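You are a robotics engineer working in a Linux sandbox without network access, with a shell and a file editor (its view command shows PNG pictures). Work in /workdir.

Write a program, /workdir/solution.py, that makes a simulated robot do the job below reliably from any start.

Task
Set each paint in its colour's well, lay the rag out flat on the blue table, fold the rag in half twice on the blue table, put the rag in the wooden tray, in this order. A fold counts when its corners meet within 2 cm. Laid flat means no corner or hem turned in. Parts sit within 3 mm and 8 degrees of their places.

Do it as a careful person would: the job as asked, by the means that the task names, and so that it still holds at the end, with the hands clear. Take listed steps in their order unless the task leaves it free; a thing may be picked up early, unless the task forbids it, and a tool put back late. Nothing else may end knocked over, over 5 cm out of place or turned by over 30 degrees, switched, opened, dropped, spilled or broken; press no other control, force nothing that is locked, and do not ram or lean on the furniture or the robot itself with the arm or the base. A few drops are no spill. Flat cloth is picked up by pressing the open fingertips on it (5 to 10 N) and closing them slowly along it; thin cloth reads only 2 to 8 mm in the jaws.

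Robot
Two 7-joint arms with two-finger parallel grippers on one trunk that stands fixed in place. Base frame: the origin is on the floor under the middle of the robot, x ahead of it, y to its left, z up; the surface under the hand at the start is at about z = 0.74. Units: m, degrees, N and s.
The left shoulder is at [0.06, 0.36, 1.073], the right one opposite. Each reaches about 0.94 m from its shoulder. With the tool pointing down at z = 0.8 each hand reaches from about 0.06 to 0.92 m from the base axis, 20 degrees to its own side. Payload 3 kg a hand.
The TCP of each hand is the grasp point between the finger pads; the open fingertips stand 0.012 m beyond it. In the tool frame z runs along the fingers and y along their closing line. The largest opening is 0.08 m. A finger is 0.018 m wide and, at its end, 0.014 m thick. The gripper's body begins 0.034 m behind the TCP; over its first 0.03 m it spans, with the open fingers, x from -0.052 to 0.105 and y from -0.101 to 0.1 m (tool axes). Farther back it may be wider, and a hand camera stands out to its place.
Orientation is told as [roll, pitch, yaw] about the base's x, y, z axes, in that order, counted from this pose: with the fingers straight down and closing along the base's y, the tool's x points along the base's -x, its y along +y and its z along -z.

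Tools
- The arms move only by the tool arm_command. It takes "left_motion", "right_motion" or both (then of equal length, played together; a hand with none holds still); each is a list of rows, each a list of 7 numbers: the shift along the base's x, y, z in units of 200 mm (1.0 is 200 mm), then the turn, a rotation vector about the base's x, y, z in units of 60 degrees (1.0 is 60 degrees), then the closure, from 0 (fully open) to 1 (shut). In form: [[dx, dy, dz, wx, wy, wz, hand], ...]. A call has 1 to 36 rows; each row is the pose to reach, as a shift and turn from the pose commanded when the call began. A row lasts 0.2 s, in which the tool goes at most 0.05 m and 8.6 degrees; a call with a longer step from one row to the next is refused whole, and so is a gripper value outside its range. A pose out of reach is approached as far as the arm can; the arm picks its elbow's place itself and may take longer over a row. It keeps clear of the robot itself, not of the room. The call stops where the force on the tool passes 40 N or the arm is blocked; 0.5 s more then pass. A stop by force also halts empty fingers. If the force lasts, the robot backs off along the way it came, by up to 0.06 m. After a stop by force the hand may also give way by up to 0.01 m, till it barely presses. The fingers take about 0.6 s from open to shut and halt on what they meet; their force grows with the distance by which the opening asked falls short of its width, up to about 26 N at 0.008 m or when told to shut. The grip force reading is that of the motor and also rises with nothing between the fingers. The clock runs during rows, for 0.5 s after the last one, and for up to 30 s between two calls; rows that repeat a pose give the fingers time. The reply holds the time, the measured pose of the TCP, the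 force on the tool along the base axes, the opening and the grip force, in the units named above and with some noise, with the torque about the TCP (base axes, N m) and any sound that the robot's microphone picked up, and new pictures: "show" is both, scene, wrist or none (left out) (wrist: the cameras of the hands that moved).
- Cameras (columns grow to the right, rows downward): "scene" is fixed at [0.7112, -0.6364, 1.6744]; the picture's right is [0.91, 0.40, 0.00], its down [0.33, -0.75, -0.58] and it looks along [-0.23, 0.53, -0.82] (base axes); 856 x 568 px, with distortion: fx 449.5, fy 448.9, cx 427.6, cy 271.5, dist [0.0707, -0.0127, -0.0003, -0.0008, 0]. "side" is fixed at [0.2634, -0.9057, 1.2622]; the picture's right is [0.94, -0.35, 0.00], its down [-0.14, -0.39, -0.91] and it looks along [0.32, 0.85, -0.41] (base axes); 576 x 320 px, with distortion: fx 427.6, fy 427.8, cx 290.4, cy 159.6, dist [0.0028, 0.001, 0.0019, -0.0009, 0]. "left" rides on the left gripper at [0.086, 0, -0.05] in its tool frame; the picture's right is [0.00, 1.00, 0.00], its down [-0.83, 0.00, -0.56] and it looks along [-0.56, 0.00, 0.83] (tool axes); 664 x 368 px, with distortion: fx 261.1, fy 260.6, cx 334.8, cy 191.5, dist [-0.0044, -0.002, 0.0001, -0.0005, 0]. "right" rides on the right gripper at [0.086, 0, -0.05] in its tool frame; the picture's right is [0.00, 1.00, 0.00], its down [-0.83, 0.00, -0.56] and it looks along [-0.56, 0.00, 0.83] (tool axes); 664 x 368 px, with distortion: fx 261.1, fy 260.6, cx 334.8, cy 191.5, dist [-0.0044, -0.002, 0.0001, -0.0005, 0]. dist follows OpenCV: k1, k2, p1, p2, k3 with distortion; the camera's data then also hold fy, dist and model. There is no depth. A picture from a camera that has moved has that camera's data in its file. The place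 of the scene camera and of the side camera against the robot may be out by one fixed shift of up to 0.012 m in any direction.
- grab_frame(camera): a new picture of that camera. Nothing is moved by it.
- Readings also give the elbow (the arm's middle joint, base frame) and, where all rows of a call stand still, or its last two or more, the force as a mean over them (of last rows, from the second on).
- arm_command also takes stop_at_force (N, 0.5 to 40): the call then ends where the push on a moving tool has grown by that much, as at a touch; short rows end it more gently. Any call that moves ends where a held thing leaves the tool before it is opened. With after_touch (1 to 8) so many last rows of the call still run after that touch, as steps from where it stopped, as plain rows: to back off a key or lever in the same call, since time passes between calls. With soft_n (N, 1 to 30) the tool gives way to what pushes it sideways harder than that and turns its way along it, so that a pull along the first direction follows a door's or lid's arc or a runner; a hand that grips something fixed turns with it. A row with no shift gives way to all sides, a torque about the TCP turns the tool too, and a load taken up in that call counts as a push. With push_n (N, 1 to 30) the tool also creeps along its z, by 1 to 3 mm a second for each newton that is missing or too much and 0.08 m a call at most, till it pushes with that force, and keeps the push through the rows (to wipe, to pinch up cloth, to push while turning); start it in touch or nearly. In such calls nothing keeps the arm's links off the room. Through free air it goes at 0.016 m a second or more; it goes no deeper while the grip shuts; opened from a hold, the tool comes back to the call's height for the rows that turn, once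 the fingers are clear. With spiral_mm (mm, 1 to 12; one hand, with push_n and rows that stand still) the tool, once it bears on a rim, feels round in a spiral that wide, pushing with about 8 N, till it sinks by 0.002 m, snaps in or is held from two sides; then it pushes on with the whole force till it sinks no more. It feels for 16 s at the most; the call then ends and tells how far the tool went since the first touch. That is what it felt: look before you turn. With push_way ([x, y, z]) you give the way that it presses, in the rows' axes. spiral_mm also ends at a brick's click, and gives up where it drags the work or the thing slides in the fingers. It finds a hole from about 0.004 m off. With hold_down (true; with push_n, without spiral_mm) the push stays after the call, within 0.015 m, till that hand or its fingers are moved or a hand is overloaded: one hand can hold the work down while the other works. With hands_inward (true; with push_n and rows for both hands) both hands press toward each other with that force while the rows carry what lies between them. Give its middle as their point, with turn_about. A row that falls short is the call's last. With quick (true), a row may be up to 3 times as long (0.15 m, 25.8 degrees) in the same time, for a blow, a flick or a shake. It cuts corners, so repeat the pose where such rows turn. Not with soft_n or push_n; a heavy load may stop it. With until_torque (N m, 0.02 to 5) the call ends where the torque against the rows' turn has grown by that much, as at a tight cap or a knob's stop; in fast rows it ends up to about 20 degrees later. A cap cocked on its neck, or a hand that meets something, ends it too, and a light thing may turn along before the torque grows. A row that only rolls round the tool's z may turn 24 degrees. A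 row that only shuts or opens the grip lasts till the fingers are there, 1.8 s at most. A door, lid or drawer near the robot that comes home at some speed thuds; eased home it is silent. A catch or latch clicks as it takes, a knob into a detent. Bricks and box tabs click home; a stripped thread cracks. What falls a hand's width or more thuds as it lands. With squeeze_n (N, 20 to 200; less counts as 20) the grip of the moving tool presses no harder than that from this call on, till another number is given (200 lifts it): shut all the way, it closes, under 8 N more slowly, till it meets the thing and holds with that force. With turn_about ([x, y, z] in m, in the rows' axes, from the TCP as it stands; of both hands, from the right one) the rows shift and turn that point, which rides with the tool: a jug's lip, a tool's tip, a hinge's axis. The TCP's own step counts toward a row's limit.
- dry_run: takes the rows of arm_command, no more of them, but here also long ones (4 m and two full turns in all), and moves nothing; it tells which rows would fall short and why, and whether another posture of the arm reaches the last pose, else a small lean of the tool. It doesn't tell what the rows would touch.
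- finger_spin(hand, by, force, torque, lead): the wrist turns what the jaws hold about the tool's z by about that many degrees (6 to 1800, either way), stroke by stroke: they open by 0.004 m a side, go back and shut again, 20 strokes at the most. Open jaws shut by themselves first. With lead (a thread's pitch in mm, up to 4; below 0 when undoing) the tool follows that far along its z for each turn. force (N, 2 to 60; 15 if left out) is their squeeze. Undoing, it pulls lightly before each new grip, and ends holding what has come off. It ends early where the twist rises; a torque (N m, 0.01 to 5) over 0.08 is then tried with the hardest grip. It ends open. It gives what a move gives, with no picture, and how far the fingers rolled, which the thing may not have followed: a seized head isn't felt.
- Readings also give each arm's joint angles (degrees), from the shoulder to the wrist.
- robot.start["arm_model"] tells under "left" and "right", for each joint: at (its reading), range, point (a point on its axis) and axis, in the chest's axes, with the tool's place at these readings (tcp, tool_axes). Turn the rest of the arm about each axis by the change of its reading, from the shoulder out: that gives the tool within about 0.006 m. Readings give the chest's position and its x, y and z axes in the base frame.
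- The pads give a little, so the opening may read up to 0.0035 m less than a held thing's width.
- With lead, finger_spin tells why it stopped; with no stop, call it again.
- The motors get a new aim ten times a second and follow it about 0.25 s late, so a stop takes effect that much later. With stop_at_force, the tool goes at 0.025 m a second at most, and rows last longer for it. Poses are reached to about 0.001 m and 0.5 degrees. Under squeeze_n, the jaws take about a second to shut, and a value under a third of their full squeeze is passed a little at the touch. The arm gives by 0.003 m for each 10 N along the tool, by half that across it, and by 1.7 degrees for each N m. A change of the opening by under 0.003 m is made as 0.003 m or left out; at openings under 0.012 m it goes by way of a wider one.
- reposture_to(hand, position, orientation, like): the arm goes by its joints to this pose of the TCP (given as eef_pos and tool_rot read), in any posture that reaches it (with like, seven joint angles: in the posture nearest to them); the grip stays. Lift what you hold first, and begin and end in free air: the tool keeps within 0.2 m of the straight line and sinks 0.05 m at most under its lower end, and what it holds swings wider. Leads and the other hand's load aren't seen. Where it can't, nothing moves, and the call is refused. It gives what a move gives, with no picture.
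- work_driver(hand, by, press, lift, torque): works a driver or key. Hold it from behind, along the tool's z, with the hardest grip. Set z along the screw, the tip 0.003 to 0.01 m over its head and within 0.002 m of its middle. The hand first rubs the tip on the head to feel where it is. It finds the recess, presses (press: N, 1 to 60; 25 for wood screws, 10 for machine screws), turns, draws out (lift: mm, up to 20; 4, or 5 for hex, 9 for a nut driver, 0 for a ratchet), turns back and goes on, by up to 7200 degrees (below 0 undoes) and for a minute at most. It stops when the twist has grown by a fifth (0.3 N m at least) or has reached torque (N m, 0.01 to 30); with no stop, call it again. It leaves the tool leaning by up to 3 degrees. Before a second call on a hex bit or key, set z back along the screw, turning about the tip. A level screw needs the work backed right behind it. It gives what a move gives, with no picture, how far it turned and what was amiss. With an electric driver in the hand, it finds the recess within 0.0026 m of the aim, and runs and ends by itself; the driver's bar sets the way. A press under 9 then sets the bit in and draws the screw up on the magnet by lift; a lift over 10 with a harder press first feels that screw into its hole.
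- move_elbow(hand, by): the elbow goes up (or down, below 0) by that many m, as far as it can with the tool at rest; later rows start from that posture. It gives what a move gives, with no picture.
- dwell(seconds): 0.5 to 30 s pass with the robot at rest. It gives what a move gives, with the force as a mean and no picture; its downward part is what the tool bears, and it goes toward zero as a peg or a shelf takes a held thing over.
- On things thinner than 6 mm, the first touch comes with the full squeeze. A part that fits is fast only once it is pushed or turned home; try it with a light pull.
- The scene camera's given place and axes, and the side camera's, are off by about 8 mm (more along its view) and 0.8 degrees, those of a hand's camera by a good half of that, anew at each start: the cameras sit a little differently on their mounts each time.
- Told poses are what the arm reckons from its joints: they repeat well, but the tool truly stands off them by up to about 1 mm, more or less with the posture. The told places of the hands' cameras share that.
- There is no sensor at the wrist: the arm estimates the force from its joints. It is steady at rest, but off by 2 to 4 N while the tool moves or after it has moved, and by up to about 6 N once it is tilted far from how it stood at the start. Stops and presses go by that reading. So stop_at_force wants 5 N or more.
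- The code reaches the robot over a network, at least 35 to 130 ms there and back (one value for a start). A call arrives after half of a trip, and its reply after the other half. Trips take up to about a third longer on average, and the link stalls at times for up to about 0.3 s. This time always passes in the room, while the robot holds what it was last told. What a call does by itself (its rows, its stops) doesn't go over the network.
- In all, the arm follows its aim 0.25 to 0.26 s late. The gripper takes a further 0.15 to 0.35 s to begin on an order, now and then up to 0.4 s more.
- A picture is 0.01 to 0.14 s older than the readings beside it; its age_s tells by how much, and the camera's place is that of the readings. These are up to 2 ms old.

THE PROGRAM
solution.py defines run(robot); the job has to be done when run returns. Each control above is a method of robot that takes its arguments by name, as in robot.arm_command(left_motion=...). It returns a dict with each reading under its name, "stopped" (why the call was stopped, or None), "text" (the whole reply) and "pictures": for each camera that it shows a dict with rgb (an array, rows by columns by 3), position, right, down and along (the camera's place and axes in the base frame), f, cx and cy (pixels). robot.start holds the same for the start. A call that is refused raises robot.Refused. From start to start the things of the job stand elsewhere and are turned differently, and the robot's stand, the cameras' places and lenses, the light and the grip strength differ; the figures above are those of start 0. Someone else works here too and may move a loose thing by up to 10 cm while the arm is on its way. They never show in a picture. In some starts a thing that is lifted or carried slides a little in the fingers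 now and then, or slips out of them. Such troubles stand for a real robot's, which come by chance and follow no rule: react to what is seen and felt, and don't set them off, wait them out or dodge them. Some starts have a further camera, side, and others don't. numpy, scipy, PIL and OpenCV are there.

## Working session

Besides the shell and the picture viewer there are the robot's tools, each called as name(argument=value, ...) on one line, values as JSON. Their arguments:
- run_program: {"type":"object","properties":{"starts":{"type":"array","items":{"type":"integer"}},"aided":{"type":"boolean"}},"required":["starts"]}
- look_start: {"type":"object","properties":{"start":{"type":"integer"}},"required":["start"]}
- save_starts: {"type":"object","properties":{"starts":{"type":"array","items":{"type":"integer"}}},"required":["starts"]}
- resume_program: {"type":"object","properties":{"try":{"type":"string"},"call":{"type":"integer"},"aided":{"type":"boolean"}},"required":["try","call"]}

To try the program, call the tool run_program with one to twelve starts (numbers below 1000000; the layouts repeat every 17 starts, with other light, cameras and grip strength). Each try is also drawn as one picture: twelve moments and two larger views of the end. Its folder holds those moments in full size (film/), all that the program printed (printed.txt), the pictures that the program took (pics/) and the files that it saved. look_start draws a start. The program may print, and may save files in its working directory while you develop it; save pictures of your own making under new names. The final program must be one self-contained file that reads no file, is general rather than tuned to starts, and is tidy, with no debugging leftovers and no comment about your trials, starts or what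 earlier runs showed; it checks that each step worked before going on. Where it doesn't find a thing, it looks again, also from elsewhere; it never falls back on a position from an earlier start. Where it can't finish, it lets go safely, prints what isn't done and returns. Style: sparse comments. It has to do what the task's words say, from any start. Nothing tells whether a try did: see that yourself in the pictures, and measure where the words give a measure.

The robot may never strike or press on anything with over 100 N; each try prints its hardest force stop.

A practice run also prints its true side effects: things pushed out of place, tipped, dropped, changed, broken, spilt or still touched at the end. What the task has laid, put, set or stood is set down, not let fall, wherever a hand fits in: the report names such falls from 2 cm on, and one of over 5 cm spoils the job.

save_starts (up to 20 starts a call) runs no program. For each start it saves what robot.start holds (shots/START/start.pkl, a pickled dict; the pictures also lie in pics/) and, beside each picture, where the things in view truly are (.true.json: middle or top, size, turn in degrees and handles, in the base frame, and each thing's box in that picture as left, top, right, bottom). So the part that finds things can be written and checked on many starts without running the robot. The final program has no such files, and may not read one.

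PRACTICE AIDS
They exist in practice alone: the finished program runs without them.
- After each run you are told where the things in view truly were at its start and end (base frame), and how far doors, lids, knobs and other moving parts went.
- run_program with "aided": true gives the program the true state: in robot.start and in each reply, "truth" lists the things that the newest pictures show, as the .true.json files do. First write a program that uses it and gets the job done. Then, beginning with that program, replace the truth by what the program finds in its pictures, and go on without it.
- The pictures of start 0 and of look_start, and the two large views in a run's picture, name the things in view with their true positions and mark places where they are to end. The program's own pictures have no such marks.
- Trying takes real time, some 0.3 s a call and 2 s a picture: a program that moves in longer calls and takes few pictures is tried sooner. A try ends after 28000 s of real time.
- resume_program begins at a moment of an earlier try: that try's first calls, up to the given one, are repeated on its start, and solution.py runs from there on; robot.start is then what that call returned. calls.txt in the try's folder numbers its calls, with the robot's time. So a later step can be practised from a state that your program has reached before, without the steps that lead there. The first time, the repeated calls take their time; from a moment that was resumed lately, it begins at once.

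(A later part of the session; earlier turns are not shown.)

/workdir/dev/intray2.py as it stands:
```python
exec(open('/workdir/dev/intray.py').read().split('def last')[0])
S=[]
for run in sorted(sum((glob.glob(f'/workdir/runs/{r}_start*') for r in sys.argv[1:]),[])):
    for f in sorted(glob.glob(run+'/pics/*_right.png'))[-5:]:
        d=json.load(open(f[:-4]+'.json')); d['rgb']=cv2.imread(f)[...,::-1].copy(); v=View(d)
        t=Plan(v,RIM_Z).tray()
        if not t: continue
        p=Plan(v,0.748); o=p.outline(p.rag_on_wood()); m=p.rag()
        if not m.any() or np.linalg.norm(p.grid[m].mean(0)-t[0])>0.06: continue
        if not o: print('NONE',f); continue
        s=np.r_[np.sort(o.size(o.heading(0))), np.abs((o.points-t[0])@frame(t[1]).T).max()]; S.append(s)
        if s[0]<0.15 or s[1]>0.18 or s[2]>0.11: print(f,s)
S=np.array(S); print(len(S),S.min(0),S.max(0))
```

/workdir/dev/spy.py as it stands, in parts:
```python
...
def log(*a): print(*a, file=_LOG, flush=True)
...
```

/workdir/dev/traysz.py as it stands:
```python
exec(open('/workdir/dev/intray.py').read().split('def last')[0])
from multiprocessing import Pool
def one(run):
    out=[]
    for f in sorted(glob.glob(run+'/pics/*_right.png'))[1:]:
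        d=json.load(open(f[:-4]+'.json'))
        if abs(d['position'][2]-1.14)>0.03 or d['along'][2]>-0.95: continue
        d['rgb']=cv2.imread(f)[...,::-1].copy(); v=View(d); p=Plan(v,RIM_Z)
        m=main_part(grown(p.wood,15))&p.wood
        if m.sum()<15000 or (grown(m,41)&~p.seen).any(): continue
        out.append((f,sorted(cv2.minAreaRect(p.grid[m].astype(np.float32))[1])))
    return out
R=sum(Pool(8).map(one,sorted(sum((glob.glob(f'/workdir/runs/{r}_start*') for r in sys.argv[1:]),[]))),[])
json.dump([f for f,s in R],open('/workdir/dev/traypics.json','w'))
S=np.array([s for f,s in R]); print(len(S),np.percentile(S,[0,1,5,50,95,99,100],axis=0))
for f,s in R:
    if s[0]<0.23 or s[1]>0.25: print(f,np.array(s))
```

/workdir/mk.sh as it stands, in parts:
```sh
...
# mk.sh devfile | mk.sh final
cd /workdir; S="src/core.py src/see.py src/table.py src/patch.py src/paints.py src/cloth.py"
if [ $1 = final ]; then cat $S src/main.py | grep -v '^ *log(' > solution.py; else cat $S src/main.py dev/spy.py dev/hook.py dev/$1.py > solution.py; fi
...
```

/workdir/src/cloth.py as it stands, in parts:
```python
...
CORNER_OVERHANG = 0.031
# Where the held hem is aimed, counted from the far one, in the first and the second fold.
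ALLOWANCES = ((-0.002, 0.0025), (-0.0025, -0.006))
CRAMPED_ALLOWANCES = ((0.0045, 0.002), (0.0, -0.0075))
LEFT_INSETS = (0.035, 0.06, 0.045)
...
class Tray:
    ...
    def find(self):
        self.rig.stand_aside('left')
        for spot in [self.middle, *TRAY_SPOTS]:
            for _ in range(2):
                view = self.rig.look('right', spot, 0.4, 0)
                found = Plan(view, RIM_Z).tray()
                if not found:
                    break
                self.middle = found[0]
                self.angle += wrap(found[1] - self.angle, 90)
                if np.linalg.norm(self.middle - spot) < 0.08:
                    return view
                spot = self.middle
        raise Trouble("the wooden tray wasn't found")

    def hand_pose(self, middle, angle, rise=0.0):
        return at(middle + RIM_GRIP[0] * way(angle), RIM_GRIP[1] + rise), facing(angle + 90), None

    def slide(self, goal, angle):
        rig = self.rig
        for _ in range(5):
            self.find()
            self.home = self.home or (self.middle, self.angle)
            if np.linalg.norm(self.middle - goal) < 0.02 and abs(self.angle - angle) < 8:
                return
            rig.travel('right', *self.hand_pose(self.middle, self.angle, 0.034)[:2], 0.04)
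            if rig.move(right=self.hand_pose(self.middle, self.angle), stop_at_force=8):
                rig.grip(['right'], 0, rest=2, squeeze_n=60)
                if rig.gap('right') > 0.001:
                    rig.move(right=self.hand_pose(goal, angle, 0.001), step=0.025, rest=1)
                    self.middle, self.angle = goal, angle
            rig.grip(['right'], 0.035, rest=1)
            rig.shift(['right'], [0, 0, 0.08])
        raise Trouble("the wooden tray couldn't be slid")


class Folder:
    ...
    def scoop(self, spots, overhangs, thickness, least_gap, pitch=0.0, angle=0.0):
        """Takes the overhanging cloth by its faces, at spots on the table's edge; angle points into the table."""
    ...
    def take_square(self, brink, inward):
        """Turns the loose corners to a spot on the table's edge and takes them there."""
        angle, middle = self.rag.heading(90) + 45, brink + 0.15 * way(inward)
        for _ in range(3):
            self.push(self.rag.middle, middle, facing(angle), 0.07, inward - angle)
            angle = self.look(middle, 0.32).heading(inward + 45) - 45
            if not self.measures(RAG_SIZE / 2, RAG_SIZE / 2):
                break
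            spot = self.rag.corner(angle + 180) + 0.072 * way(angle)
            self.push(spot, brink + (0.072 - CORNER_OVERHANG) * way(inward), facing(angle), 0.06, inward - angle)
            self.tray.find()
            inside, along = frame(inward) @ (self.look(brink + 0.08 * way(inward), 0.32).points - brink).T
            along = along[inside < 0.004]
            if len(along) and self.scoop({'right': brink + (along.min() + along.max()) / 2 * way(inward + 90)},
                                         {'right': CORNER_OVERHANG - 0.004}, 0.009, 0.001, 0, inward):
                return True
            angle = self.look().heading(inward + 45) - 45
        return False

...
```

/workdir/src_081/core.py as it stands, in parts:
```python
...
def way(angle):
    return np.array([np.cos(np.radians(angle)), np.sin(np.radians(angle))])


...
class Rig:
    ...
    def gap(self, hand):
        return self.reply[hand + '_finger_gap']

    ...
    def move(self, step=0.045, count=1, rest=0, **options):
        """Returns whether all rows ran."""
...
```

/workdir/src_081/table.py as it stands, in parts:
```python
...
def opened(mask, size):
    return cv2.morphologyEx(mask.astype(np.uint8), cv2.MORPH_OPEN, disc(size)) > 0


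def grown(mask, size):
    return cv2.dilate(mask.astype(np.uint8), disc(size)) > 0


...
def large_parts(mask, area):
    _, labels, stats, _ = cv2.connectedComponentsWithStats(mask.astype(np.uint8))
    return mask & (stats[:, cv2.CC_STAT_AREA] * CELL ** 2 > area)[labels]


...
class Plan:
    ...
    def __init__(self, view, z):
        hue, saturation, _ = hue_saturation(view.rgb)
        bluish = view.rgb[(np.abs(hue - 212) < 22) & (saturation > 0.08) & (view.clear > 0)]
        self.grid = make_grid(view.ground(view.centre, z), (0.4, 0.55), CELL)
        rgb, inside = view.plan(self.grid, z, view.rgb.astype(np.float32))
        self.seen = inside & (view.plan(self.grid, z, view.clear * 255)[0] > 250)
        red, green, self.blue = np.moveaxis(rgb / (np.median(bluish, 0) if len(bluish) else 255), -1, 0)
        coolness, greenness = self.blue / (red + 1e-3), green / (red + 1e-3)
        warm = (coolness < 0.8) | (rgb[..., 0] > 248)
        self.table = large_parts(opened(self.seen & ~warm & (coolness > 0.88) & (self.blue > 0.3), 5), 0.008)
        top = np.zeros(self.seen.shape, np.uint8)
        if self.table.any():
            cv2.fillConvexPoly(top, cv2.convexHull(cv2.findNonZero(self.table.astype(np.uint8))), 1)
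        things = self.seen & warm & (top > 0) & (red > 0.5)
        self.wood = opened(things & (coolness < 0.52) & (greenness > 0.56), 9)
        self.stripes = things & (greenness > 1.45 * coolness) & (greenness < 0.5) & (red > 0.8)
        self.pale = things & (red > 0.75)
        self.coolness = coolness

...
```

View /workdir/dev/a.png

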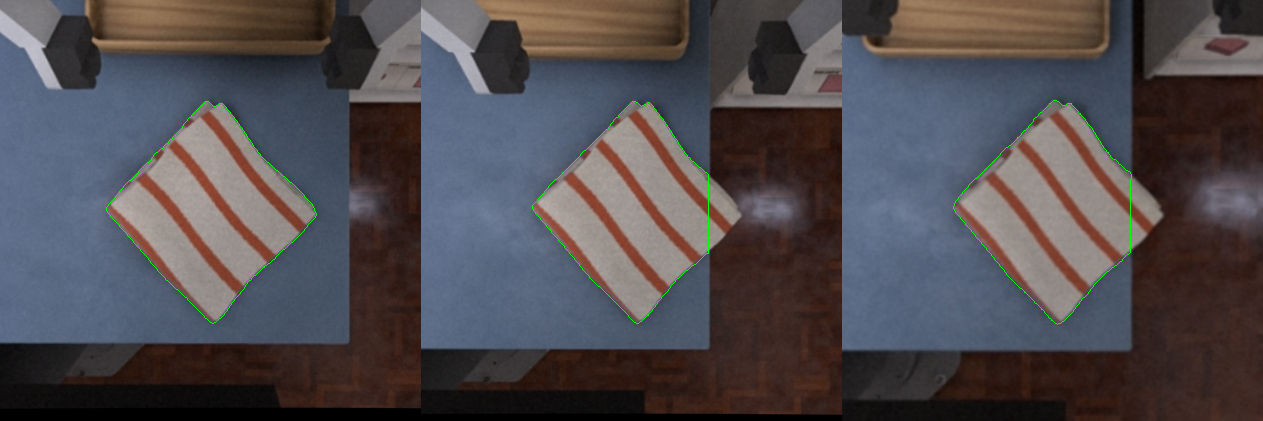

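```bash
cd /workdir; python - <<'E'
p='src/cloth.py'; s=open(p).read()
s=s.replace("""            along = along[inside < 0.004]
            if len(along) and self.scoop({'right': brink + (along.min() + along.max()) / 2 * way(inward + 90)},
                                         {'right': CORNER_OVERHANG - 0.004}, 0.009, 0.001, 0, inward):
                return True
""","""            cut = along[inside < inside.min() + 0.004]
            spot = brink + (cut.min() + cut.max()) / 2 * way(inward + 90)
            if np.ptp(cut) > 0.03 and self.scoop({'right': spot}, {'right': CORNER_OVERHANG - 0.004}, 0.009, 0.001, 0, inward):
                return True
""")
s=s.replace("""            self.home = self.home or (self.middle, self.angle)
            if np.linalg""","""            if np.linalg""")
s=s.replace("""                if rig.gap('right') > 0.001:
                    rig.move(right=self.hand_pose(goal""","""                if rig.gap('right') > 0.001:
                    self.home = self.home or (self.middle, self.angle)
                    rig.move(right=self.hand_pose(goal""")
s=s.replace("ALLOWANCES = ((-0.002, 0.0025), (-0.0025, -0.006))","ALLOWANCES = ((-0.002, 0.0022), (-0.0018, -0.0058))")
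s=s.replace("CRAMPED_ALLOWANCES = ((0.0045, 0.002), (0.0, -0.0075))","CRAMPED_ALLOWANCES = ((0.003, 0.0015), (0.0, -0.0068))")
open(p,'w').write(s)
E
grep -n "^N \|^SEE\|^>> \|TROUBLE\|STOP\|TEXT\|TRAY\|^pan\|^grip" runs/081_start530/log.txt | grep -v "as much as was asked\|>> look" | cut -c1-150 | sed -n '11,200p' | head -70
cat > dev/trayjump.py <<'E'
import glob,re
for f in sorted(glob.glob('/workdir/runs/0[5-9]*_start*/log.txt')):
    T=open(f).read(); M=re.findall(r'TRAY \[ *(-?\d+) +(-?\d+)\]',T)
    if len(M)>=2 and max(abs(int(a)-int(b)) for a,b in zip(M[0],M[1]))>15: print(f,M[:4])
    if len(M)>6: print(f[-22:],len(M),M)
E
python dev/trayjump.py | cut -c1-220 | tail -20
```

```text
172:grip purple 90 0 0.062 0 237.61673146851479
207:>> find from __init__
216:TRAY [713 -65] -87 (array([-3, -2]), -0.2)
228:N table 446 lane 0 end -512
229:>> find from slide
235:TRAY [712 -65] -87 (array([-4, -2]), -0.3)
248:>> find from slide
252:TRAY [ 656 -372] -90 (array([-3, -1]), 0.0)
253:>> lay_flat from fold_and_stow
263:SEE draw_on_table1 u [ 79  84 367 358] v [306 120  74 285] size [314 229] angle -3.8 area 0.556
282:SEE spread1 u [ 81  59 355 384] v [ 181 -104 -168  136] size [322 326] angle -6.6 area 0.885
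289:    TEXT left hand out of reach, approached as far as the arm can: row 1
292:    TEXT right hand out of reach, approached as far as the arm can: row 1
317:SEE spread2 u [ 53  56 364 369] v [ 159 -159 -165  136] size [335 323] angle -3.2 area 0.934
324:    TEXT left hand out of reach, approached as far as the arm can: row 1
327:    TEXT right hand out of reach, approached as far as the arm can: row 1
352:SEE spread3 u [ 56  63 374 373] v [ 161 -154 -158  157] size [332 324] angle -1.0 area 0.948
359:    TEXT left hand out of reach, approached as far as the arm can: row 1
362:    TEXT right hand out of reach, approached as far as the arm can: row 1
387:SEE lay_flat1 u [ 19  19 334 339] v [ 161 -157 -165  147] size [336 325] angle -2.7 area 0.962
394:    TEXT left hand out of reach, approached as far as the arm can: row 1
397:    TEXT right hand out of reach, approached as far as the arm can: row 1
422:SEE lay_flat2 u [ 24  16 333 343] v [ 162 -160 -166  151] size [331 326] angle -1.9 area 0.967
429:    TEXT left hand out of reach, approached as far as the arm can: row 1
432:    TEXT right hand out of reach, approached as far as the arm can: row 1
457:SEE lay_flat3 u [ 24  16 332 343] v [ 161 -159 -167  152] size [331 326] angle -1.8 area 0.941
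459:N flaw (array([ 0.546 , -0.0094]), np.float64(-181.8476104736328))
477:SEE iron1 u [ 19  13 326 335] v [ 159 -159 -165  150] size [327 328] angle -0.8 area 0.954
479:N flaw None
485:    TEXT left hand out of reach, approached as far as the arm can: row 1
488:    TEXT right hand out of reach, approached as far as the arm can: row 1
513:SEE spread4 u [ 49  34 327 337] v [ 160 -156 -165  149] size [304 331] angle -2.4 area 0.887
520:    TEXT left hand out of reach, approached as far as the arm can: row 1
523:    TEXT right hand out of reach, approached as far as the arm can: row 1
548:SEE spread5 u [ 54  54 372 373] v [ 161 -157 -159  159] size [330 327] angle 0.0 area 0.972
555:    TEXT left hand out of reach, approached as far as the arm can: row 1
558:    TEXT right hand out of reach, approached as far as the arm can: row 1
583:SEE lay_flat4 u [ 20  19 337 337] v [ 161 -158 -160  158] size [332 326] angle -0.6 area 0.972
590:    TEXT left hand out of reach, approached as far as the arm can: row 1
593:    TEXT right hand out of reach, approached as far as the arm can: row 1
621:SEE lay_flat5 u [ 19  18 337 338] v [ 159 -160 -160  159] size [330 327] angle -0.2 area 0.972
628:    TEXT left hand out of reach, approached as far as the arm can: row 1
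631:    TEXT right hand out of reach, approached as far as the arm can: row 1
656:SEE lay_flat6 u [ 20  18 337 341] v [ 162 -159 -162  157] size [330 327] angle -0.2 area 0.973
658:N flaw (array([0.7853, 0.116 ]), np.float64(89.80445098876953))
672:SEE iron2 u [ 20  25 343 339] v [ 162 -159 -152  160] size [332 323] angle 0.0 area 0.966
674:N flaw None
675:N lay_flat None
676:>> first_fold from fold_and_stow
682:    TEXT left hand out of reach, approached as far as the arm can: row 1
685:    TEXT right hand out of reach, approached as far as the arm can: row 1
710:SEE first_fold1 u [  1   2 295 298] v [ 163 -157 -159  159] size [306 326] angle 0.0 area 0.88
717:N align [-1  4]
718:>> scoop from first_fold
728:N low 42 [21 23]
748:N shut_first_fold1 True 0.0019 0.0019
751:>> turn_over from first_fold
760:N far [array([263, 158]), array([ 260, -160])] [21 23]
773:N turn_over True
780:SEE first_fold2 u [110 105 264 268] v [ 158 -166 -158  160] size [167 328] angle -0.6 area 0.491
782:N first_fold True
783:>> second_fold from fold_and_stow
801:SEE second_fold1 u [ 26  39 360 351] v [ 78 -81 -72  85] size [331 167] angle 1.2 area 0.493
820:SEE second_fold2 u [  1   1 302 298] v [ 83 -80 -78  78] size [303 168] angle -0.2 area 0.448
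822:>> scoop from second_fold
832:N low 42 [24 18]
852:N shut_second_fold1 True 0.0026 0.0026
855:>> turn_over from second_fold
863:N far [array([254, -77])] [18]
876:N turn_over True
s/081_start523/log.txt 7 [('643', '-191'), ('644', '-192'), ('553', '-483'), ('553', '-473'), ('554', '-477'), ('554', '-476'), ('648', '-190')]
s/081_start524/log.txt 7 [('547', '21'), ('547', '21'), ('555', '-314'), ('556', '-318'), ('555', '-318'), ('555', '-319'), ('547', '19')]
s/081_start525/log.txt 7 [('633', '-108'), ('633', '-108'), ('606', '-430'), ('605', '-426'), ('605', '-426'), ('605', '-426'), ('631', '-107')]
s/081_start526/log.txt 7 [('590', '36'), ('590', '36'), ('603', '-316'), ('602', '-316'), ('602', '-317'), ('602', '-316'), ('588', '40')]
s/081_start527/log.txt 7 [('553', '-79'), ('553', '-80'), ('555', '-375'), ('558', '-371'), ('558', '-370'), ('559', '-371'), ('554', '-80')]
s/081_start528/log.txt 7 [('505', '-39'), ('506', '-39'), ('505', '-376'), ('504', '-373'), ('503', '-374'), ('504', '-373'), ('505', '-37')]
s/081_start529/log.txt 7 [('777', '-125'), ('777', '-125'), ('710', '-450'), ('711', '-456'), ('711', '-456'), ('711', '-456'), ('776', '-120')]
s/081_start530/log.txt 7 [('713', '-65'), ('712', '-65'), ('656', '-372'), ('659', '-372'), ('660', '-371'), ('659', '-372'), ('713', '-67')]
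s/082_start531/log.txt 7 [('626', '50'), ('627', '50'), ('656', '-257'), ('663', '-258'), ('663', '-257'), ('663', '-258'), ('628', '56')]
s/082_start532/log.txt 7 [('664', '-67'), ('664', '-67'), ('657', '-376'), ('660', '-379'), ('659', '-378'), ('659', '-378'), ('664', '-74')]
s/082_start538/log.txt 7 [('486', '-169'), ('487', '-169'), ('554', '-413'), ('552', '-419'), ('552', '-419'), ('552', '-419'), ('486', '-170')]
s/082_start544/log.txt 7 [('558', '-77'), ('558', '-76'), ('555', '-370'), ('553', '-366'), ('553', '-366'), ('553', '-366'), ('558', '-72')]
s/082_start545/log.txt 7 [('502', '-29'), ('502', '-29'), ('507', '-357'), ('508', '-361'), ('508', '-361'), ('509', '-361'), ('501', '-27')]
s/082_start546/log.txt 7 [('773', '-134'), ('773', '-134'), ('706', '-466'), ('711', '-469'), ('710', '-468'), ('710', '-468'), ('773', '-136')]
s/082_start550/log.txt 8 [('511', '-155'), ('511', '-155'), ('665', '-414'), ('666', '-419'), ('666', '-420'), ('665', '-420'), ('666', '-419'), ('511', '-158')]
s/082_start562/log.txt 7 [('503', '-33'), ('503', '-33'), ('507', '-366'), ('510', '-366'), ('510', '-367'), ('510', '-366'), ('506', '-31')]
s/082_start567/log.txt 7 [('508', '-147'), ('509', '-147'), ('663', '-404'), ('669', '-408'), ('667', '-408'), ('668', '-409'), ('510', '-143')]
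s/082_start579/log.txt 7 [('498', '-33'), ('498', '-33'), ('504', '-365'), ('506', '-368'), ('506', '-368'), ('507', '-368'), ('498', '-34')]
s/082_start584/log.txt 7 [('513', '-158'), ('513', '-158'), ('667', '-426'), ('666', '-424'), ('665', '-425'), ('665', '-424'), ('514', '-159')]
s/082_start596/log.txt 7 [('503', '-31'), ('503', '-31'), ('505', '-364'), ('501', '-366'), ('502', '-366'), ('502', '-366'), ('503', '-29')]
```

```bash
cd /workdir; sed -n 284,296p runs/081_start530/log.txt | cut -c1-170; python dev/trayjump.py | grep -v "log.txt [0-9]" | cut -c1-200; python - <<'E'
import cv2,numpy as np
r='/workdir/runs/081_start530/'
cv2.imwrite('/workdir/dev/a.png',np.hstack([cv2.imread(r+f't_{n}.png') for n in ('spread1','lay_flat3','iron1','iron2')]))
E
```

```text
#140 t=234.2 (4s) 12 
    l [0.547, 0.1909, 0.8596] [0.0, -0.1, -90.1] F=[1.3, -2.6, -0.7] gap=0.0131 gf=0.0 q=[-12, 18, 30, 134, -17, 32, -59]
    r [0.5249, -0.1143, 0.8594] [-0.4, -0.1, 90.0] F=[0.9, -1.9, 0.4] gap=0.0 gf=35.6 q=[8, 18, 19, 132, -11, 31, -54]
#141 t=235.1 (1s) move_elbow hand=left by=0.2
    l [0.547, 0.1907, 0.8596] [0.0, -0.1, -90.2] F=[1.4, -2.0, -0.7] gap=0.001 gf=0.1 q=[-12, 18, 30, 134, -17, 32, -59]
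    TEXT left hand out of reach, approached as far as the arm can: row 1
#142 t=236.0 (1s) move_elbow hand=right by=0.2
    r [0.5248, -0.1141, 0.8593] [-0.4, -0.1, 89.9] F=[0.8, -1.9, 0.3] gap=0.0 gf=35.2 q=[8, 18, 19, 132, -11, 31, -54]
    TEXT right hand out of reach, approached as far as the arm can: row 1
#143 t=237.4 (1s) 4 
    l [0.5472, 0.1615, 0.7755] [-0.3, -0.1, -90.1] F=[-0.3, -1.2, -0.7] gap=0.001 gf=0.0 q=[-3, 31, 22, 129, -27, 24, -49]
    r [0.5252, -0.0852, 0.7752] [0.2, -0.1, 89.8] F=[0.4, -1.9, 0.6] gap=0.0 gf=34.1 q=[14, 31, 15, 127, -18, 24, -46]
#144 t=239.2 (4s) 1 stop_at_force=6
```

View /workdir/dev/a.png

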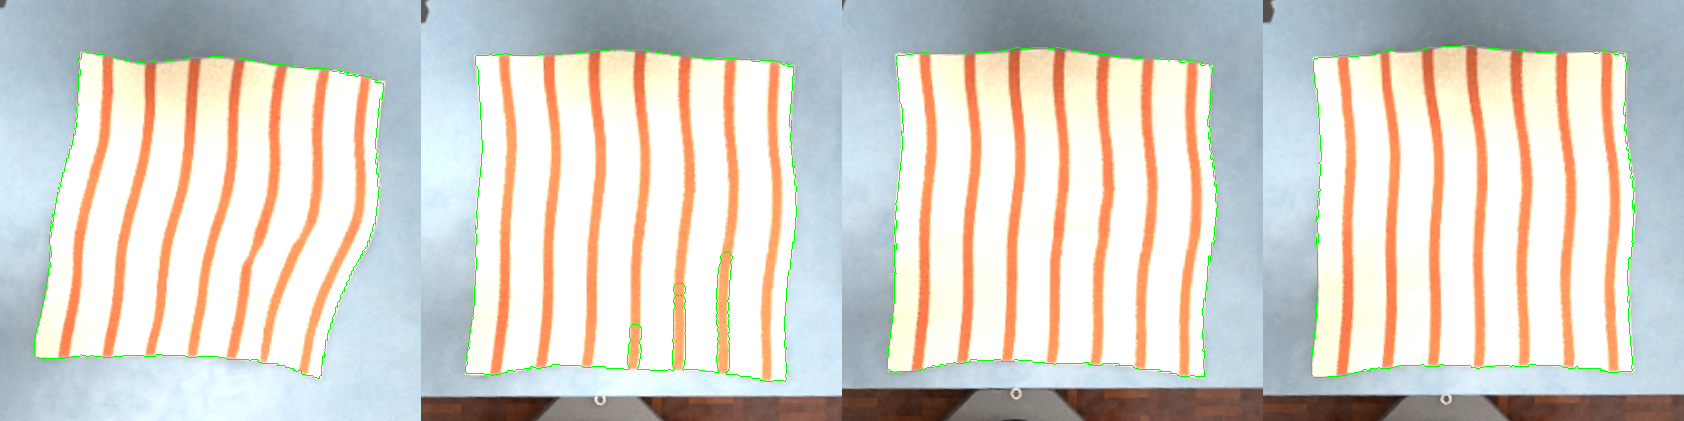

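```bash
cd /workdir; python - <<'E'
p='src/table.py'; s=open(p).read()
s=s.replace("""        self.wood = opened(things & (coolness < 0.52) & (greenness > 0.56), 9)
""","""        brown = opened(things & (coolness < 0.52) & (greenness > 0.56), 9)
        self.wood = brown & large_parts(grown(brown, 15), 0.01)
""")
open(p,'w').write(s)
E
python dev/intray2.py 078 081; python dev/traysz.py 078 079 081 | head -8; ./mk.sh r3; python dev/fake.py | tail -2
```

```text
/workdir/runs/081_start504/pics/364_right.png [0.163 0.176 0.115]
71 [0.156 0.162 0.086] [0.171 0.176 0.115]
261 [[0.209 0.216]
 [0.218 0.222]
 [0.231 0.233]
 [0.238 0.239]
 [0.244 0.247]
 [0.248 0.249]
 [0.248 0.255]]
/workdir/runs/078_start296/pics/146_right.png [0.244 0.255]
Done
307 calls
```

run_program(starts=[550,601,618,613,597,598,602,603,604,605,607,610], aided=true)

```text
start 550: the program ran to its end; ended at 595 s after 346 calls; force stops 0; side effects: none; picture: runs/083_start550/film.png
truly, at the start (base frame, m): enamel palette middle [0.499, 0.372, 0.745], turned 59.0 degrees; paint pan middle [0.314, 0.455, 0.751], turned -86.0 degrees; paint pan middle [0.321, 0.362, 0.751], turned -81.0 degrees; paint pan middle [0.307, 0.547, 0.751], turned -91.0 degrees; paint pan middle [0.31, 0.501, 0.751], turned -81.0 degrees; paint pan middle [0.317, 0.408, 0.751], turned -91.0 degrees; rag middle [0.467, 0.144, 0.75], its own corners [[0.326, 0.244, 0.741], [0.329, 0.07, 0.744], [0.614, 0.023, 0.741], [0.604, 0.235, 0.741]], 59% lying open; blue table top [0.595, 0.14, 0.74], turned 90.0 degrees; cloth tray top [0.512, -0.154, 0.745], turned -74.0 degrees; wooden tray middle [0.512, -0.154, 0.755], turned -74.0 degrees; grey paint tray middle [0.314, 0.455, 0.745], turned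 -86.0 degrees
truly, at the end (base frame, m): enamel palette middle [0.499, 0.372, 0.745], turned 59.0 degrees; paint pan middle [0.447, 0.304, 0.752], turned -121.0 degrees; paint pan middle [0.469, 0.341, 0.752], turned -121.0 degrees; paint pan middle [0.491, 0.378, 0.752], turned -121.0 degrees; paint pan middle [0.513, 0.415, 0.752], turned -121.0 degrees; paint pan middle [0.535, 0.451, 0.752], turned -121.0 degrees; rag middle [0.512, -0.168, 0.75], its own corners [[0.457, -0.264, 0.747], [0.452, -0.256, 0.75], [0.451, -0.253, 0.752], [0.455, -0.261, 0.746]], 27% lying open; blue table top [0.595, 0.14, 0.74], turned 90.0 degrees; cloth tray top [0.51, -0.153, 0.745], turned -74.0 degrees; grey paint tray middle [0.314, 0.455, 0.745], turned -86.0 degrees; wooden tray middle [0.51, -0.153, 0.755], turned -74.0 degrees
Done

start 601: the program ran to its end; ended at 584 s after 346 calls; force stops 0; side effects: none; picture: runs/083_start601/film.png
truly, at the start (base frame, m): enamel palette middle [0.499, 0.372, 0.745], turned 59.0 degrees; paint pan middle [0.314, 0.455, 0.751], turned -86.0 degrees; paint pan middle [0.32, 0.362, 0.751], turned -81.0 degrees; paint pan middle [0.307, 0.548, 0.751], turned -91.0 degrees; paint pan middle [0.31, 0.501, 0.751], turned -81.0 degrees; paint pan middle [0.317, 0.409, 0.751], turned -91.0 degrees; rag middle [0.467, 0.144, 0.75], its own corners [[0.325, 0.244, 0.741], [0.329, 0.07, 0.744], [0.614, 0.023, 0.741], [0.604, 0.236, 0.741]], 59% lying open; blue table top [0.595, 0.14, 0.74], turned 90.0 degrees; cloth tray top [0.512, -0.154, 0.745], turned -74.0 degrees; wooden tray middle [0.512, -0.154, 0.755], turned -74.0 degrees; grey paint tray middle [0.314, 0.455, 0.745], turned -86.0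 degrees
truly, at the end (base frame, m): enamel palette middle [0.499, 0.373, 0.745], turned 59.0 degrees; paint pan middle [0.446, 0.304, 0.752], turned -120.0 degrees; paint pan middle [0.468, 0.34, 0.752], turned -120.0 degrees; paint pan middle [0.49, 0.378, 0.752], turned -120.0 degrees; paint pan middle [0.512, 0.415, 0.752], turned -121.0 degrees; paint pan middle [0.534, 0.452, 0.752], turned -120.0 degrees; rag middle [0.509, -0.164, 0.75], its own corners [[0.458, -0.26, 0.747], [0.454, -0.254, 0.75], [0.451, -0.254, 0.754], [0.452, -0.256, 0.746]], 27% lying open; blue table top [0.595, 0.14, 0.74], turned 90.0 degrees; cloth tray top [0.51, -0.154, 0.745], turned -74.0 degrees; grey paint tray middle [0.314, 0.455, 0.745], turned -86.0 degrees; wooden tray middle [0.51, -0.154, 0.755], turned -74.0 degrees
Done

start 618: the program ran to its end; ended at 602 s after 353 calls; force stops 0; side effects: none; picture: runs/083_start618/film.png
truly, at the start (base frame, m): enamel palette middle [0.499, 0.372, 0.745], turned 59.0 degrees; paint pan middle [0.314, 0.455, 0.751], turned -86.0 degrees; paint pan middle [0.321, 0.362, 0.751], turned -81.0 degrees; paint pan middle [0.307, 0.547, 0.751], turned -91.0 degrees; paint pan middle [0.31, 0.501, 0.751], turned -81.0 degrees; paint pan middle [0.317, 0.408, 0.751], turned -91.0 degrees; rag middle [0.467, 0.144, 0.75], its own corners [[0.326, 0.244, 0.741], [0.329, 0.07, 0.744], [0.614, 0.023, 0.741], [0.604, 0.235, 0.741]], 59% lying open; blue table top [0.595, 0.14, 0.74], turned 90.0 degrees; cloth tray top [0.512, -0.154, 0.745], turned -74.0 degrees; wooden tray middle [0.512, -0.154, 0.755], turned -74.0 degrees; grey paint tray middle [0.314, 0.455, 0.745], turned -86.0 degrees
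truly, at the end (base frame, m): enamel palette middle [0.499, 0.372, 0.745], turned 59.0 degrees; paint pan middle [0.447, 0.303, 0.752], turned -120.0 degrees; paint pan middle [0.469, 0.34, 0.752], turned -121.0 degrees; paint pan middle [0.491, 0.376, 0.752], turned -121.0 degrees; paint pan middle [0.512, 0.414, 0.752], turned -120.0 degrees; paint pan middle [0.535, 0.45, 0.752], turned -121.0 degrees; rag middle [0.502, -0.171, 0.75], its own corners [[0.447, -0.269, 0.751], [0.459, -0.269, 0.751], [0.459, -0.265, 0.752], [0.445, -0.264, 0.746]], 28% lying open; blue table top [0.595, 0.14, 0.74], turned 90.0 degrees; cloth tray top [0.506, -0.162, 0.745], turned -73.0 degrees; grey paint tray middle [0.314, 0.455, 0.745], turned -86.0 degrees; wooden tray middle [0.506, -0.162, 0.755], turned -73.0 degrees
Done

start 613: the program ran to its end; ended at 582 s after 337 calls; force stops 0; side effects: none; picture: runs/083_start613/film.png
truly, at the start (base frame, m): enamel palette middle [0.578, 0.441, 0.745], turned -78.0 degrees; paint pan middle [0.404, 0.49, 0.751], turned -69.0 degrees; paint pan middle [0.437, 0.404, 0.751], turned -64.0 degrees; paint pan middle [0.371, 0.577, 0.751], turned -74.0 degrees; paint pan middle [0.387, 0.534, 0.751], turned -64.0 degrees; paint pan middle [0.421, 0.447, 0.751], turned -74.0 degrees; rag middle [0.517, 0.194, 0.751], its own corners [[0.376, 0.294, 0.741], [0.38, 0.12, 0.744], [0.659, 0.072, 0.741], [0.654, 0.285, 0.741]], 57% lying open; blue table top [0.645, 0.19, 0.74], turned 90.0 degrees; cloth tray top [0.501, -0.035, 0.745], turned -96.0 degrees; wooden tray middle [0.501, -0.035, 0.755], turned -96.0 degrees; grey paint tray middle [0.404, 0.49, 0.745], turned -69.0 degrees
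truly, at the end (base frame, m): enamel palette middle [0.578, 0.441, 0.745], turned -78.0 degrees; paint pan middle [0.569, 0.527, 0.752], turned -78.0 degrees; paint pan middle [0.579, 0.485, 0.752], turned -77.0 degrees; paint pan middle [0.588, 0.444, 0.752], turned -77.0 degrees; paint pan middle [0.597, 0.402, 0.752], turned -78.0 degrees; paint pan middle [0.606, 0.36, 0.752], turned -78.0 degrees; rag middle [0.496, -0.041, 0.75], its own corners [[0.415, -0.116, 0.751], [0.42, -0.11, 0.751], [0.413, -0.105, 0.753], [0.411, -0.11, 0.746]], 27% lying open; blue table top [0.645, 0.19, 0.74], turned 90.0 degrees; cloth tray top [0.5, -0.031, 0.745], turned -95.0 degrees; grey paint tray middle [0.404, 0.49, 0.745], turned -69.0 degrees
Done

start 597: the program ran to its end; ended at 590 s after 327 calls; force stops 0; side effects: none; picture: runs/083_start597/film.png
truly, at the start (base frame, m): enamel palette middle [0.778, 0.439, 0.745], turned 165.0 degrees; paint pan middle [0.573, 0.366, 0.751], turned -85.0 degrees; paint pan middle [0.582, 0.273, 0.751], turned -80.0 degrees; paint pan middle [0.564, 0.458, 0.751], turned -90.0 degrees; paint pan middle [0.569, 0.412, 0.751], turned -80.0 degrees; paint pan middle [0.577, 0.319, 0.751], turned -90.0 degrees; rag middle [0.717, 0.095, 0.752], its own corners [[0.575, 0.194, 0.741], [0.58, 0.019, 0.744], [0.859, -0.027, 0.741], [0.854, 0.185, 0.741]], 57% lying open; blue table top [0.845, 0.09, 0.74], turned 90.0 degrees; cloth tray top [0.777, -0.135, 0.745], turned -116.0 degrees; grey paint tray middle [0.573, 0.366, 0.745], turned -85.0 degrees; wooden tray middle [0.777, -0.135, 0.755], turned -116.0 degrees
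truly, at the end (base frame, m): enamel palette middle [0.778, 0.44, 0.745], turned 165.0 degrees; paint pan middle [0.858, 0.408, 0.752], turned -15.0 degrees; paint pan middle [0.817, 0.42, 0.752], turned -15.0 degrees; paint pan middle [0.775, 0.431, 0.752], turned -15.0 degrees; paint pan middle [0.734, 0.441, 0.752], turned -15.0 degrees; paint pan middle [0.692, 0.452, 0.752], turned -15.0 degrees; rag middle [0.769, -0.132, 0.749], its own corners [[0.661, -0.169, 0.748], [0.666, -0.169, 0.75], [0.672, -0.161, 0.752], [0.668, -0.168, 0.746]], 27% lying open; blue table top [0.845, 0.09, 0.74], turned 90.0 degrees; cloth tray top [0.779, -0.133, 0.745], turned -116.0 degrees; grey paint tray middle [0.573, 0.366, 0.745], turned -85.0 degrees
Done

start 598: the program ran to its end; ended at 622 s after 356 calls; force stops 0; side effects: none; picture: runs/083_start598/film.png
truly, at the start (base frame, m): enamel palette middle [0.725, 0.496, 0.745], turned 147.0 degrees; paint pan middle [0.518, 0.484, 0.751], turned -90.0 degrees; paint pan middle [0.518, 0.391, 0.751], turned -85.0 degrees; paint pan middle [0.518, 0.577, 0.751], turned -95.0 degrees; paint pan middle [0.518, 0.53, 0.751], turned -85.0 degrees; paint pan middle [0.518, 0.438, 0.751], turned -95.0 degrees; rag middle [0.667, 0.194, 0.75], its own corners [[0.526, 0.294, 0.741], [0.529, 0.12, 0.744], [0.814, 0.073, 0.741], [0.804, 0.285, 0.741]], 59% lying open; blue table top [0.795, 0.19, 0.74], turned 90.0 degrees; cloth tray top [0.716, -0.063, 0.745], turned -87.0 degrees; wooden tray middle [0.716, -0.063, 0.755], turned -87.0 degrees; grey paint tray middle [0.518, 0.484, 0.745], turned -90.0 degrees
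truly, at the end (base frame, m): enamel palette middle [0.725, 0.496, 0.745], turned 147.0 degrees; paint pan middle [0.792, 0.442, 0.752], turned -32.0 degrees; paint pan middle [0.756, 0.465, 0.752], turned -32.0 degrees; paint pan middle [0.72, 0.488, 0.752], turned -33.0 degrees; paint pan middle [0.683, 0.511, 0.752], turned -33.0 degrees; paint pan middle [0.648, 0.534, 0.752], turned -33.0 degrees; rag middle [0.704, -0.071, 0.75], its own corners [[0.627, -0.148, 0.748], [0.631, -0.148, 0.75], [0.63, -0.143, 0.752], [0.626, -0.146, 0.746]], 26% lying open; blue table top [0.795, 0.19, 0.74], turned 90.0 degrees; cloth tray top [0.709, -0.062, 0.745], turned -88.0 degrees; grey paint tray middle [0.518, 0.484, 0.745], turned -90.0 degrees
Done

start 602: the program ran to its end; ended at 577 s after 324 calls; force stops 0; side effects: none; picture: runs/083_start602/film.png
truly, at the start (base frame, m): enamel palette middle [0.63, 0.363, 0.745], turned -29.0 degrees; paint pan middle [0.429, 0.368, 0.751], turned -81.0 degrees; paint pan middle [0.444, 0.276, 0.751], turned -76.0 degrees; paint pan middle [0.414, 0.459, 0.751], turned -86.0 degrees; paint pan middle [0.422, 0.413, 0.751], turned -76.0 degrees; paint pan middle [0.437, 0.322, 0.751], turned -86.0 degrees; rag middle [0.567, 0.094, 0.751], its own corners [[0.426, 0.194, 0.741], [0.43, 0.019, 0.744], [0.714, -0.027, 0.741], [0.704, 0.186, 0.741]], 58% lying open; blue table top [0.695, 0.09, 0.74], turned 90.0 degrees; cloth tray top [0.587, -0.158, 0.745], turned -114.0 degrees; wooden tray middle [0.587, -0.158, 0.755], turned -114.0 degrees; grey paint tray middle [0.429, 0.368, 0.745], turned -81.0 degrees
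truly, at the end (base frame, m): enamel palette middle [0.631, 0.364, 0.745], turned -30.0 degrees; paint pan middle [0.562, 0.415, 0.752], turned -30.0 degrees; paint pan middle [0.6, 0.394, 0.752], turned -30.0 degrees; paint pan middle [0.637, 0.373, 0.752], turned -31.0 degrees; paint pan middle [0.674, 0.351, 0.752], turned -30.0 degrees; paint pan middle [0.711, 0.329, 0.752], turned -30.0 degrees; rag middle [0.583, -0.158, 0.751], its own corners [[0.483, -0.203, 0.748], [0.485, -0.202, 0.75], [0.486, -0.199, 0.752], [0.485, -0.2, 0.746]], 27% lying open; blue table top [0.695, 0.09, 0.74], turned 90.0 degrees; cloth tray top [0.591, -0.152, 0.745], turned -114.0 degrees; grey paint tray middle [0.429, 0.368, 0.745], turned -81.0 degrees; wooden tray middle [0.591, -0.152, 0.755], turned -114.0 degrees
Done

start 603: the program ran to its end; ended at 590 s after 326 calls; force stops 0; side effects: none; picture: runs/083_start603/film.png
truly, at the start (base frame, m): enamel palette middle [0.585, 0.395, 0.745], turned -96.0 degrees; paint pan middle [0.461, 0.417, 0.751], turned -96.0 degrees; paint pan middle [0.45, 0.324, 0.751], turned -91.0 degrees; paint pan middle [0.471, 0.509, 0.751], turned -101.0 degrees; paint pan middle [0.466, 0.463, 0.751], turned -91.0 degrees; paint pan middle [0.456, 0.37, 0.751], turned -101.0 degrees; rag middle [0.567, 0.145, 0.752], its own corners [[0.426, 0.244, 0.741], [0.43, 0.07, 0.744], [0.705, 0.035, 0.769], [0.703, 0.236, 0.741]], 55% lying open; blue table top [0.695, 0.14, 0.74], turned 90.0 degrees; cloth tray top [0.582, -0.078, 0.745], turned -81.0 degrees; grey paint tray middle [0.461, 0.417, 0.745], turned -96.0 degrees; wooden tray middle [0.582, -0.078, 0.755], turned -81.0 degrees
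truly, at the end (base frame, m): enamel palette middle [0.584, 0.395, 0.745], turned -96.0 degrees; paint pan middle [0.604, 0.479, 0.752], turned -97.0 degrees; paint pan middle [0.599, 0.436, 0.752], turned -96.0 degrees; paint pan middle [0.594, 0.393, 0.752], turned -96.0 degrees; paint pan middle [0.59, 0.351, 0.752], turned -96.0 degrees; paint pan middle [0.585, 0.308, 0.752], turned -96.0 degrees; rag middle [0.575, -0.076, 0.75], its own corners [[0.51, -0.168, 0.751], [0.512, -0.16, 0.752], [0.511, -0.158, 0.753], [0.511, -0.163, 0.746]], 27% lying open; blue table top [0.695, 0.14, 0.74], turned 90.0 degrees; cloth tray top [0.58, -0.073, 0.745], turned -81.0 degrees; grey paint tray middle [0.461, 0.417, 0.745], turned -96.0 degrees; wooden tray middle [0.58, -0.073, 0.755], turned -81.0 degrees
Done

start 604: the program ran to its end; ended at 592 s after 325 calls; force stops 0; side effects: none; picture: runs/083_start604/film.png
truly, at the start (base frame, m): enamel palette middle [0.653, 0.397, 0.745], turned -96.0 degrees; paint pan middle [0.495, 0.486, 0.751], turned -103.0 degrees; paint pan middle [0.473, 0.396, 0.751], turned -98.0 degrees; paint pan middle [0.516, 0.577, 0.751], turned -108.0 degrees; paint pan middle [0.505, 0.531, 0.751], turned -98.0 degrees; paint pan middle [0.484, 0.441, 0.751], turned -108.0 degrees; rag middle [0.617, 0.144, 0.75], its own corners [[0.476, 0.244, 0.741], [0.479, 0.07, 0.744], [0.764, 0.023, 0.741], [0.754, 0.235, 0.741]], 59% lying open; blue table top [0.745, 0.14, 0.74], turned 90.0 degrees; cloth tray top [0.62, -0.118, 0.745], turned -122.0 degrees; grey paint tray middle [0.495, 0.486, 0.745], turned -103.0 degrees; wooden tray middle [0.62, -0.118, 0.755], turned -122.0 degrees
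truly, at the end (base frame, m): enamel palette middle [0.653, 0.396, 0.745], turned -96.0 degrees; paint pan middle [0.673, 0.48, 0.752], turned -96.0 degrees; paint pan middle [0.668, 0.438, 0.752], turned -96.0 degrees; paint pan middle [0.664, 0.395, 0.752], turned -96.0 degrees; paint pan middle [0.659, 0.352, 0.752], turned -96.0 degrees; paint pan middle [0.654, 0.309, 0.752], turned -96.0 degrees; rag middle [0.613, -0.111, 0.755], its own corners [[0.512, -0.149, 0.75], [0.518, -0.143, 0.754], [0.52, -0.14, 0.755], [0.519, -0.148, 0.746]], 25% lying open; blue table top [0.745, 0.14, 0.74], turned 90.0 degrees; cloth tray top [0.622, -0.116, 0.745], turned -122.0 degrees; grey paint tray middle [0.494, 0.486, 0.745], turned -104.0 degrees; wooden tray middle [0.622, -0.116, 0.755], turned -122.0 degrees
Done

start 605: the program ran to its end; ended at 561 s after 323 calls; force stops 0; side effects: none; picture: runs/083_start605/film.png
truly, at the start (base frame, m): enamel palette middle [0.577, 0.557, 0.745], turned 84.0 degrees; paint pan middle [0.419, 0.531, 0.751], turned -83.0 degrees; paint pan middle [0.43, 0.439, 0.751], turned -78.0 degrees; paint pan middle [0.408, 0.623, 0.751], turned -88.0 degrees; paint pan middle [0.414, 0.577, 0.751], turned -78.0 degrees; paint pan middle [0.425, 0.485, 0.751], turned -88.0 degrees; rag middle [0.567, 0.244, 0.75], its own corners [[0.426, 0.344, 0.741], [0.429, 0.17, 0.744], [0.714, 0.123, 0.741], [0.704, 0.335, 0.741]], 59% lying open; blue table top [0.695, 0.24, 0.74], turned 90.0 degrees; cloth tray top [0.636, -0.047, 0.745], turned -86.0 degrees; grey paint tray middle [0.419, 0.531, 0.745], turned -83.0 degrees; wooden tray middle [0.636, -0.047, 0.755], turned -86.0 degrees
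truly, at the end (base frame, m): enamel palette middle [0.577, 0.557, 0.745], turned 84.0 degrees; paint pan middle [0.559, 0.472, 0.752], turned -96.0 degrees; paint pan middle [0.562, 0.515, 0.752], turned -96.0 degrees; paint pan middle [0.567, 0.558, 0.752], turned -96.0 degrees; paint pan middle [0.571, 0.6, 0.752], turned -96.0 degrees; paint pan middle [0.576, 0.643, 0.752], turned -96.0 degrees; rag middle [0.622, -0.062, 0.75], its own corners [[0.548, -0.146, 0.748], [0.558, -0.147, 0.751], [0.56, -0.143, 0.752], [0.551, -0.141, 0.746]], 27% lying open; blue table top [0.695, 0.24, 0.74], turned 90.0 degrees; cloth tray top [0.636, -0.05, 0.745], turned -86.0 degrees; grey paint tray middle [0.419, 0.531, 0.745], turned -83.0 degrees
Done

start 607: the program ran to its end; ended at 559 s after 327 calls; force stops 0; side effects: none; picture: runs/083_start607/film.png
truly, at the start (base frame, m): enamel palette middle [0.667, 0.545, 0.745], turned -101.0 degrees; paint pan middle [0.533, 0.552, 0.751], turned -87.0 degrees; paint pan middle [0.538, 0.459, 0.751], turned -82.0 degrees; paint pan middle [0.528, 0.644, 0.751], turned -92.0 degrees; paint pan middle [0.531, 0.598, 0.751], turned -82.0 degrees; paint pan middle [0.535, 0.505, 0.751], turned -92.0 degrees; rag middle [0.667, 0.244, 0.75], its own corners [[0.526, 0.344, 0.741], [0.529, 0.17, 0.744], [0.814, 0.123, 0.741], [0.804, 0.335, 0.741]], 59% lying open; blue table top [0.795, 0.24, 0.74], turned 90.0 degrees; cloth tray top [0.75, -0.062, 0.745], turned -97.0 degrees; wooden tray middle [0.75, -0.062, 0.755], turned -97.0 degrees; grey paint tray middle [0.533, 0.552, 0.745], turned -87.0 degrees
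truly, at the end (base frame, m): enamel palette middle [0.667, 0.545, 0.745], turned -101.0 degrees; paint pan middle [0.693, 0.628, 0.752], turned -101.0 degrees; paint pan middle [0.685, 0.586, 0.752], turned -102.0 degrees; paint pan middle [0.677, 0.544, 0.752], turned -101.0 degrees; paint pan middle [0.669, 0.501, 0.752], turned -101.0 degrees; paint pan middle [0.661, 0.459, 0.752], turned -101.0 degrees; rag middle [0.745, -0.074, 0.753], its own corners [[0.671, -0.156, 0.747], [0.668, -0.14, 0.75], [0.666, -0.14, 0.752], [0.667, -0.145, 0.746]], 26% lying open; blue table top [0.795, 0.24, 0.74], turned 90.0 degrees; cloth tray top [0.751, -0.064, 0.745], turned -97.0 degrees; grey paint tray middle [0.533, 0.552, 0.745], turned -87.0 degrees
Done

start 610: the program ran to its end; ended at 613 s after 344 calls; force stops 0; side effects: none; picture: runs/083_start610/film.png
truly, at the start (base frame, m): enamel palette middle [0.669, 0.414, 0.745], turned 155.0 degrees; paint pan middle [0.461, 0.435, 0.751], turned -89.0 degrees; paint pan middle [0.462, 0.342, 0.751], turned -84.0 degrees; paint pan middle [0.459, 0.527, 0.751], turned -94.0 degrees; paint pan middle [0.46, 0.481, 0.751], turned -84.0 degrees; paint pan middle [0.461, 0.388, 0.751], turned -94.0 degrees; rag middle [0.617, 0.145, 0.752], its own corners [[0.476, 0.244, 0.741], [0.479, 0.07, 0.744], [0.754, 0.023, 0.741], [0.753, 0.237, 0.741]], 57% lying open; blue table top [0.745, 0.14, 0.74], turned 90.0 degrees; cloth tray top [0.635, -0.104, 0.745], turned -63.0 degrees; wooden tray middle [0.635, -0.104, 0.755], turned -63.0 degrees; grey paint tray middle [0.461, 0.435, 0.745], turned -89.0 degrees
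truly, at the end (base frame, m): enamel palette middle [0.669, 0.414, 0.745], turned 155.0 degrees; paint pan middle [0.742, 0.368, 0.752], turned 155.0 degrees; paint pan middle [0.704, 0.387, 0.752], turned -24.0 degrees; paint pan middle [0.665, 0.405, 0.752], turned -25.0 degrees; paint pan middle [0.626, 0.423, 0.752], turned -25.0 degrees; paint pan middle [0.587, 0.441, 0.752], turned -25.0 degrees; rag middle [0.634, -0.12, 0.751], its own corners [[0.602, -0.225, 0.751], [0.605, -0.22, 0.751], [0.598, -0.218, 0.753], [0.601, -0.222, 0.746]], 27% lying open; blue table top [0.745, 0.14, 0.74], turned 90.0 degrees; cloth tray top [0.634, -0.106, 0.745], turned -63.0 degrees; grey paint tray middle [0.461, 0.435, 0.745], turned -89.0 degrees; wooden tray middle [0.634, -0.106, 0.755], turned -63.0 degrees
Done
```

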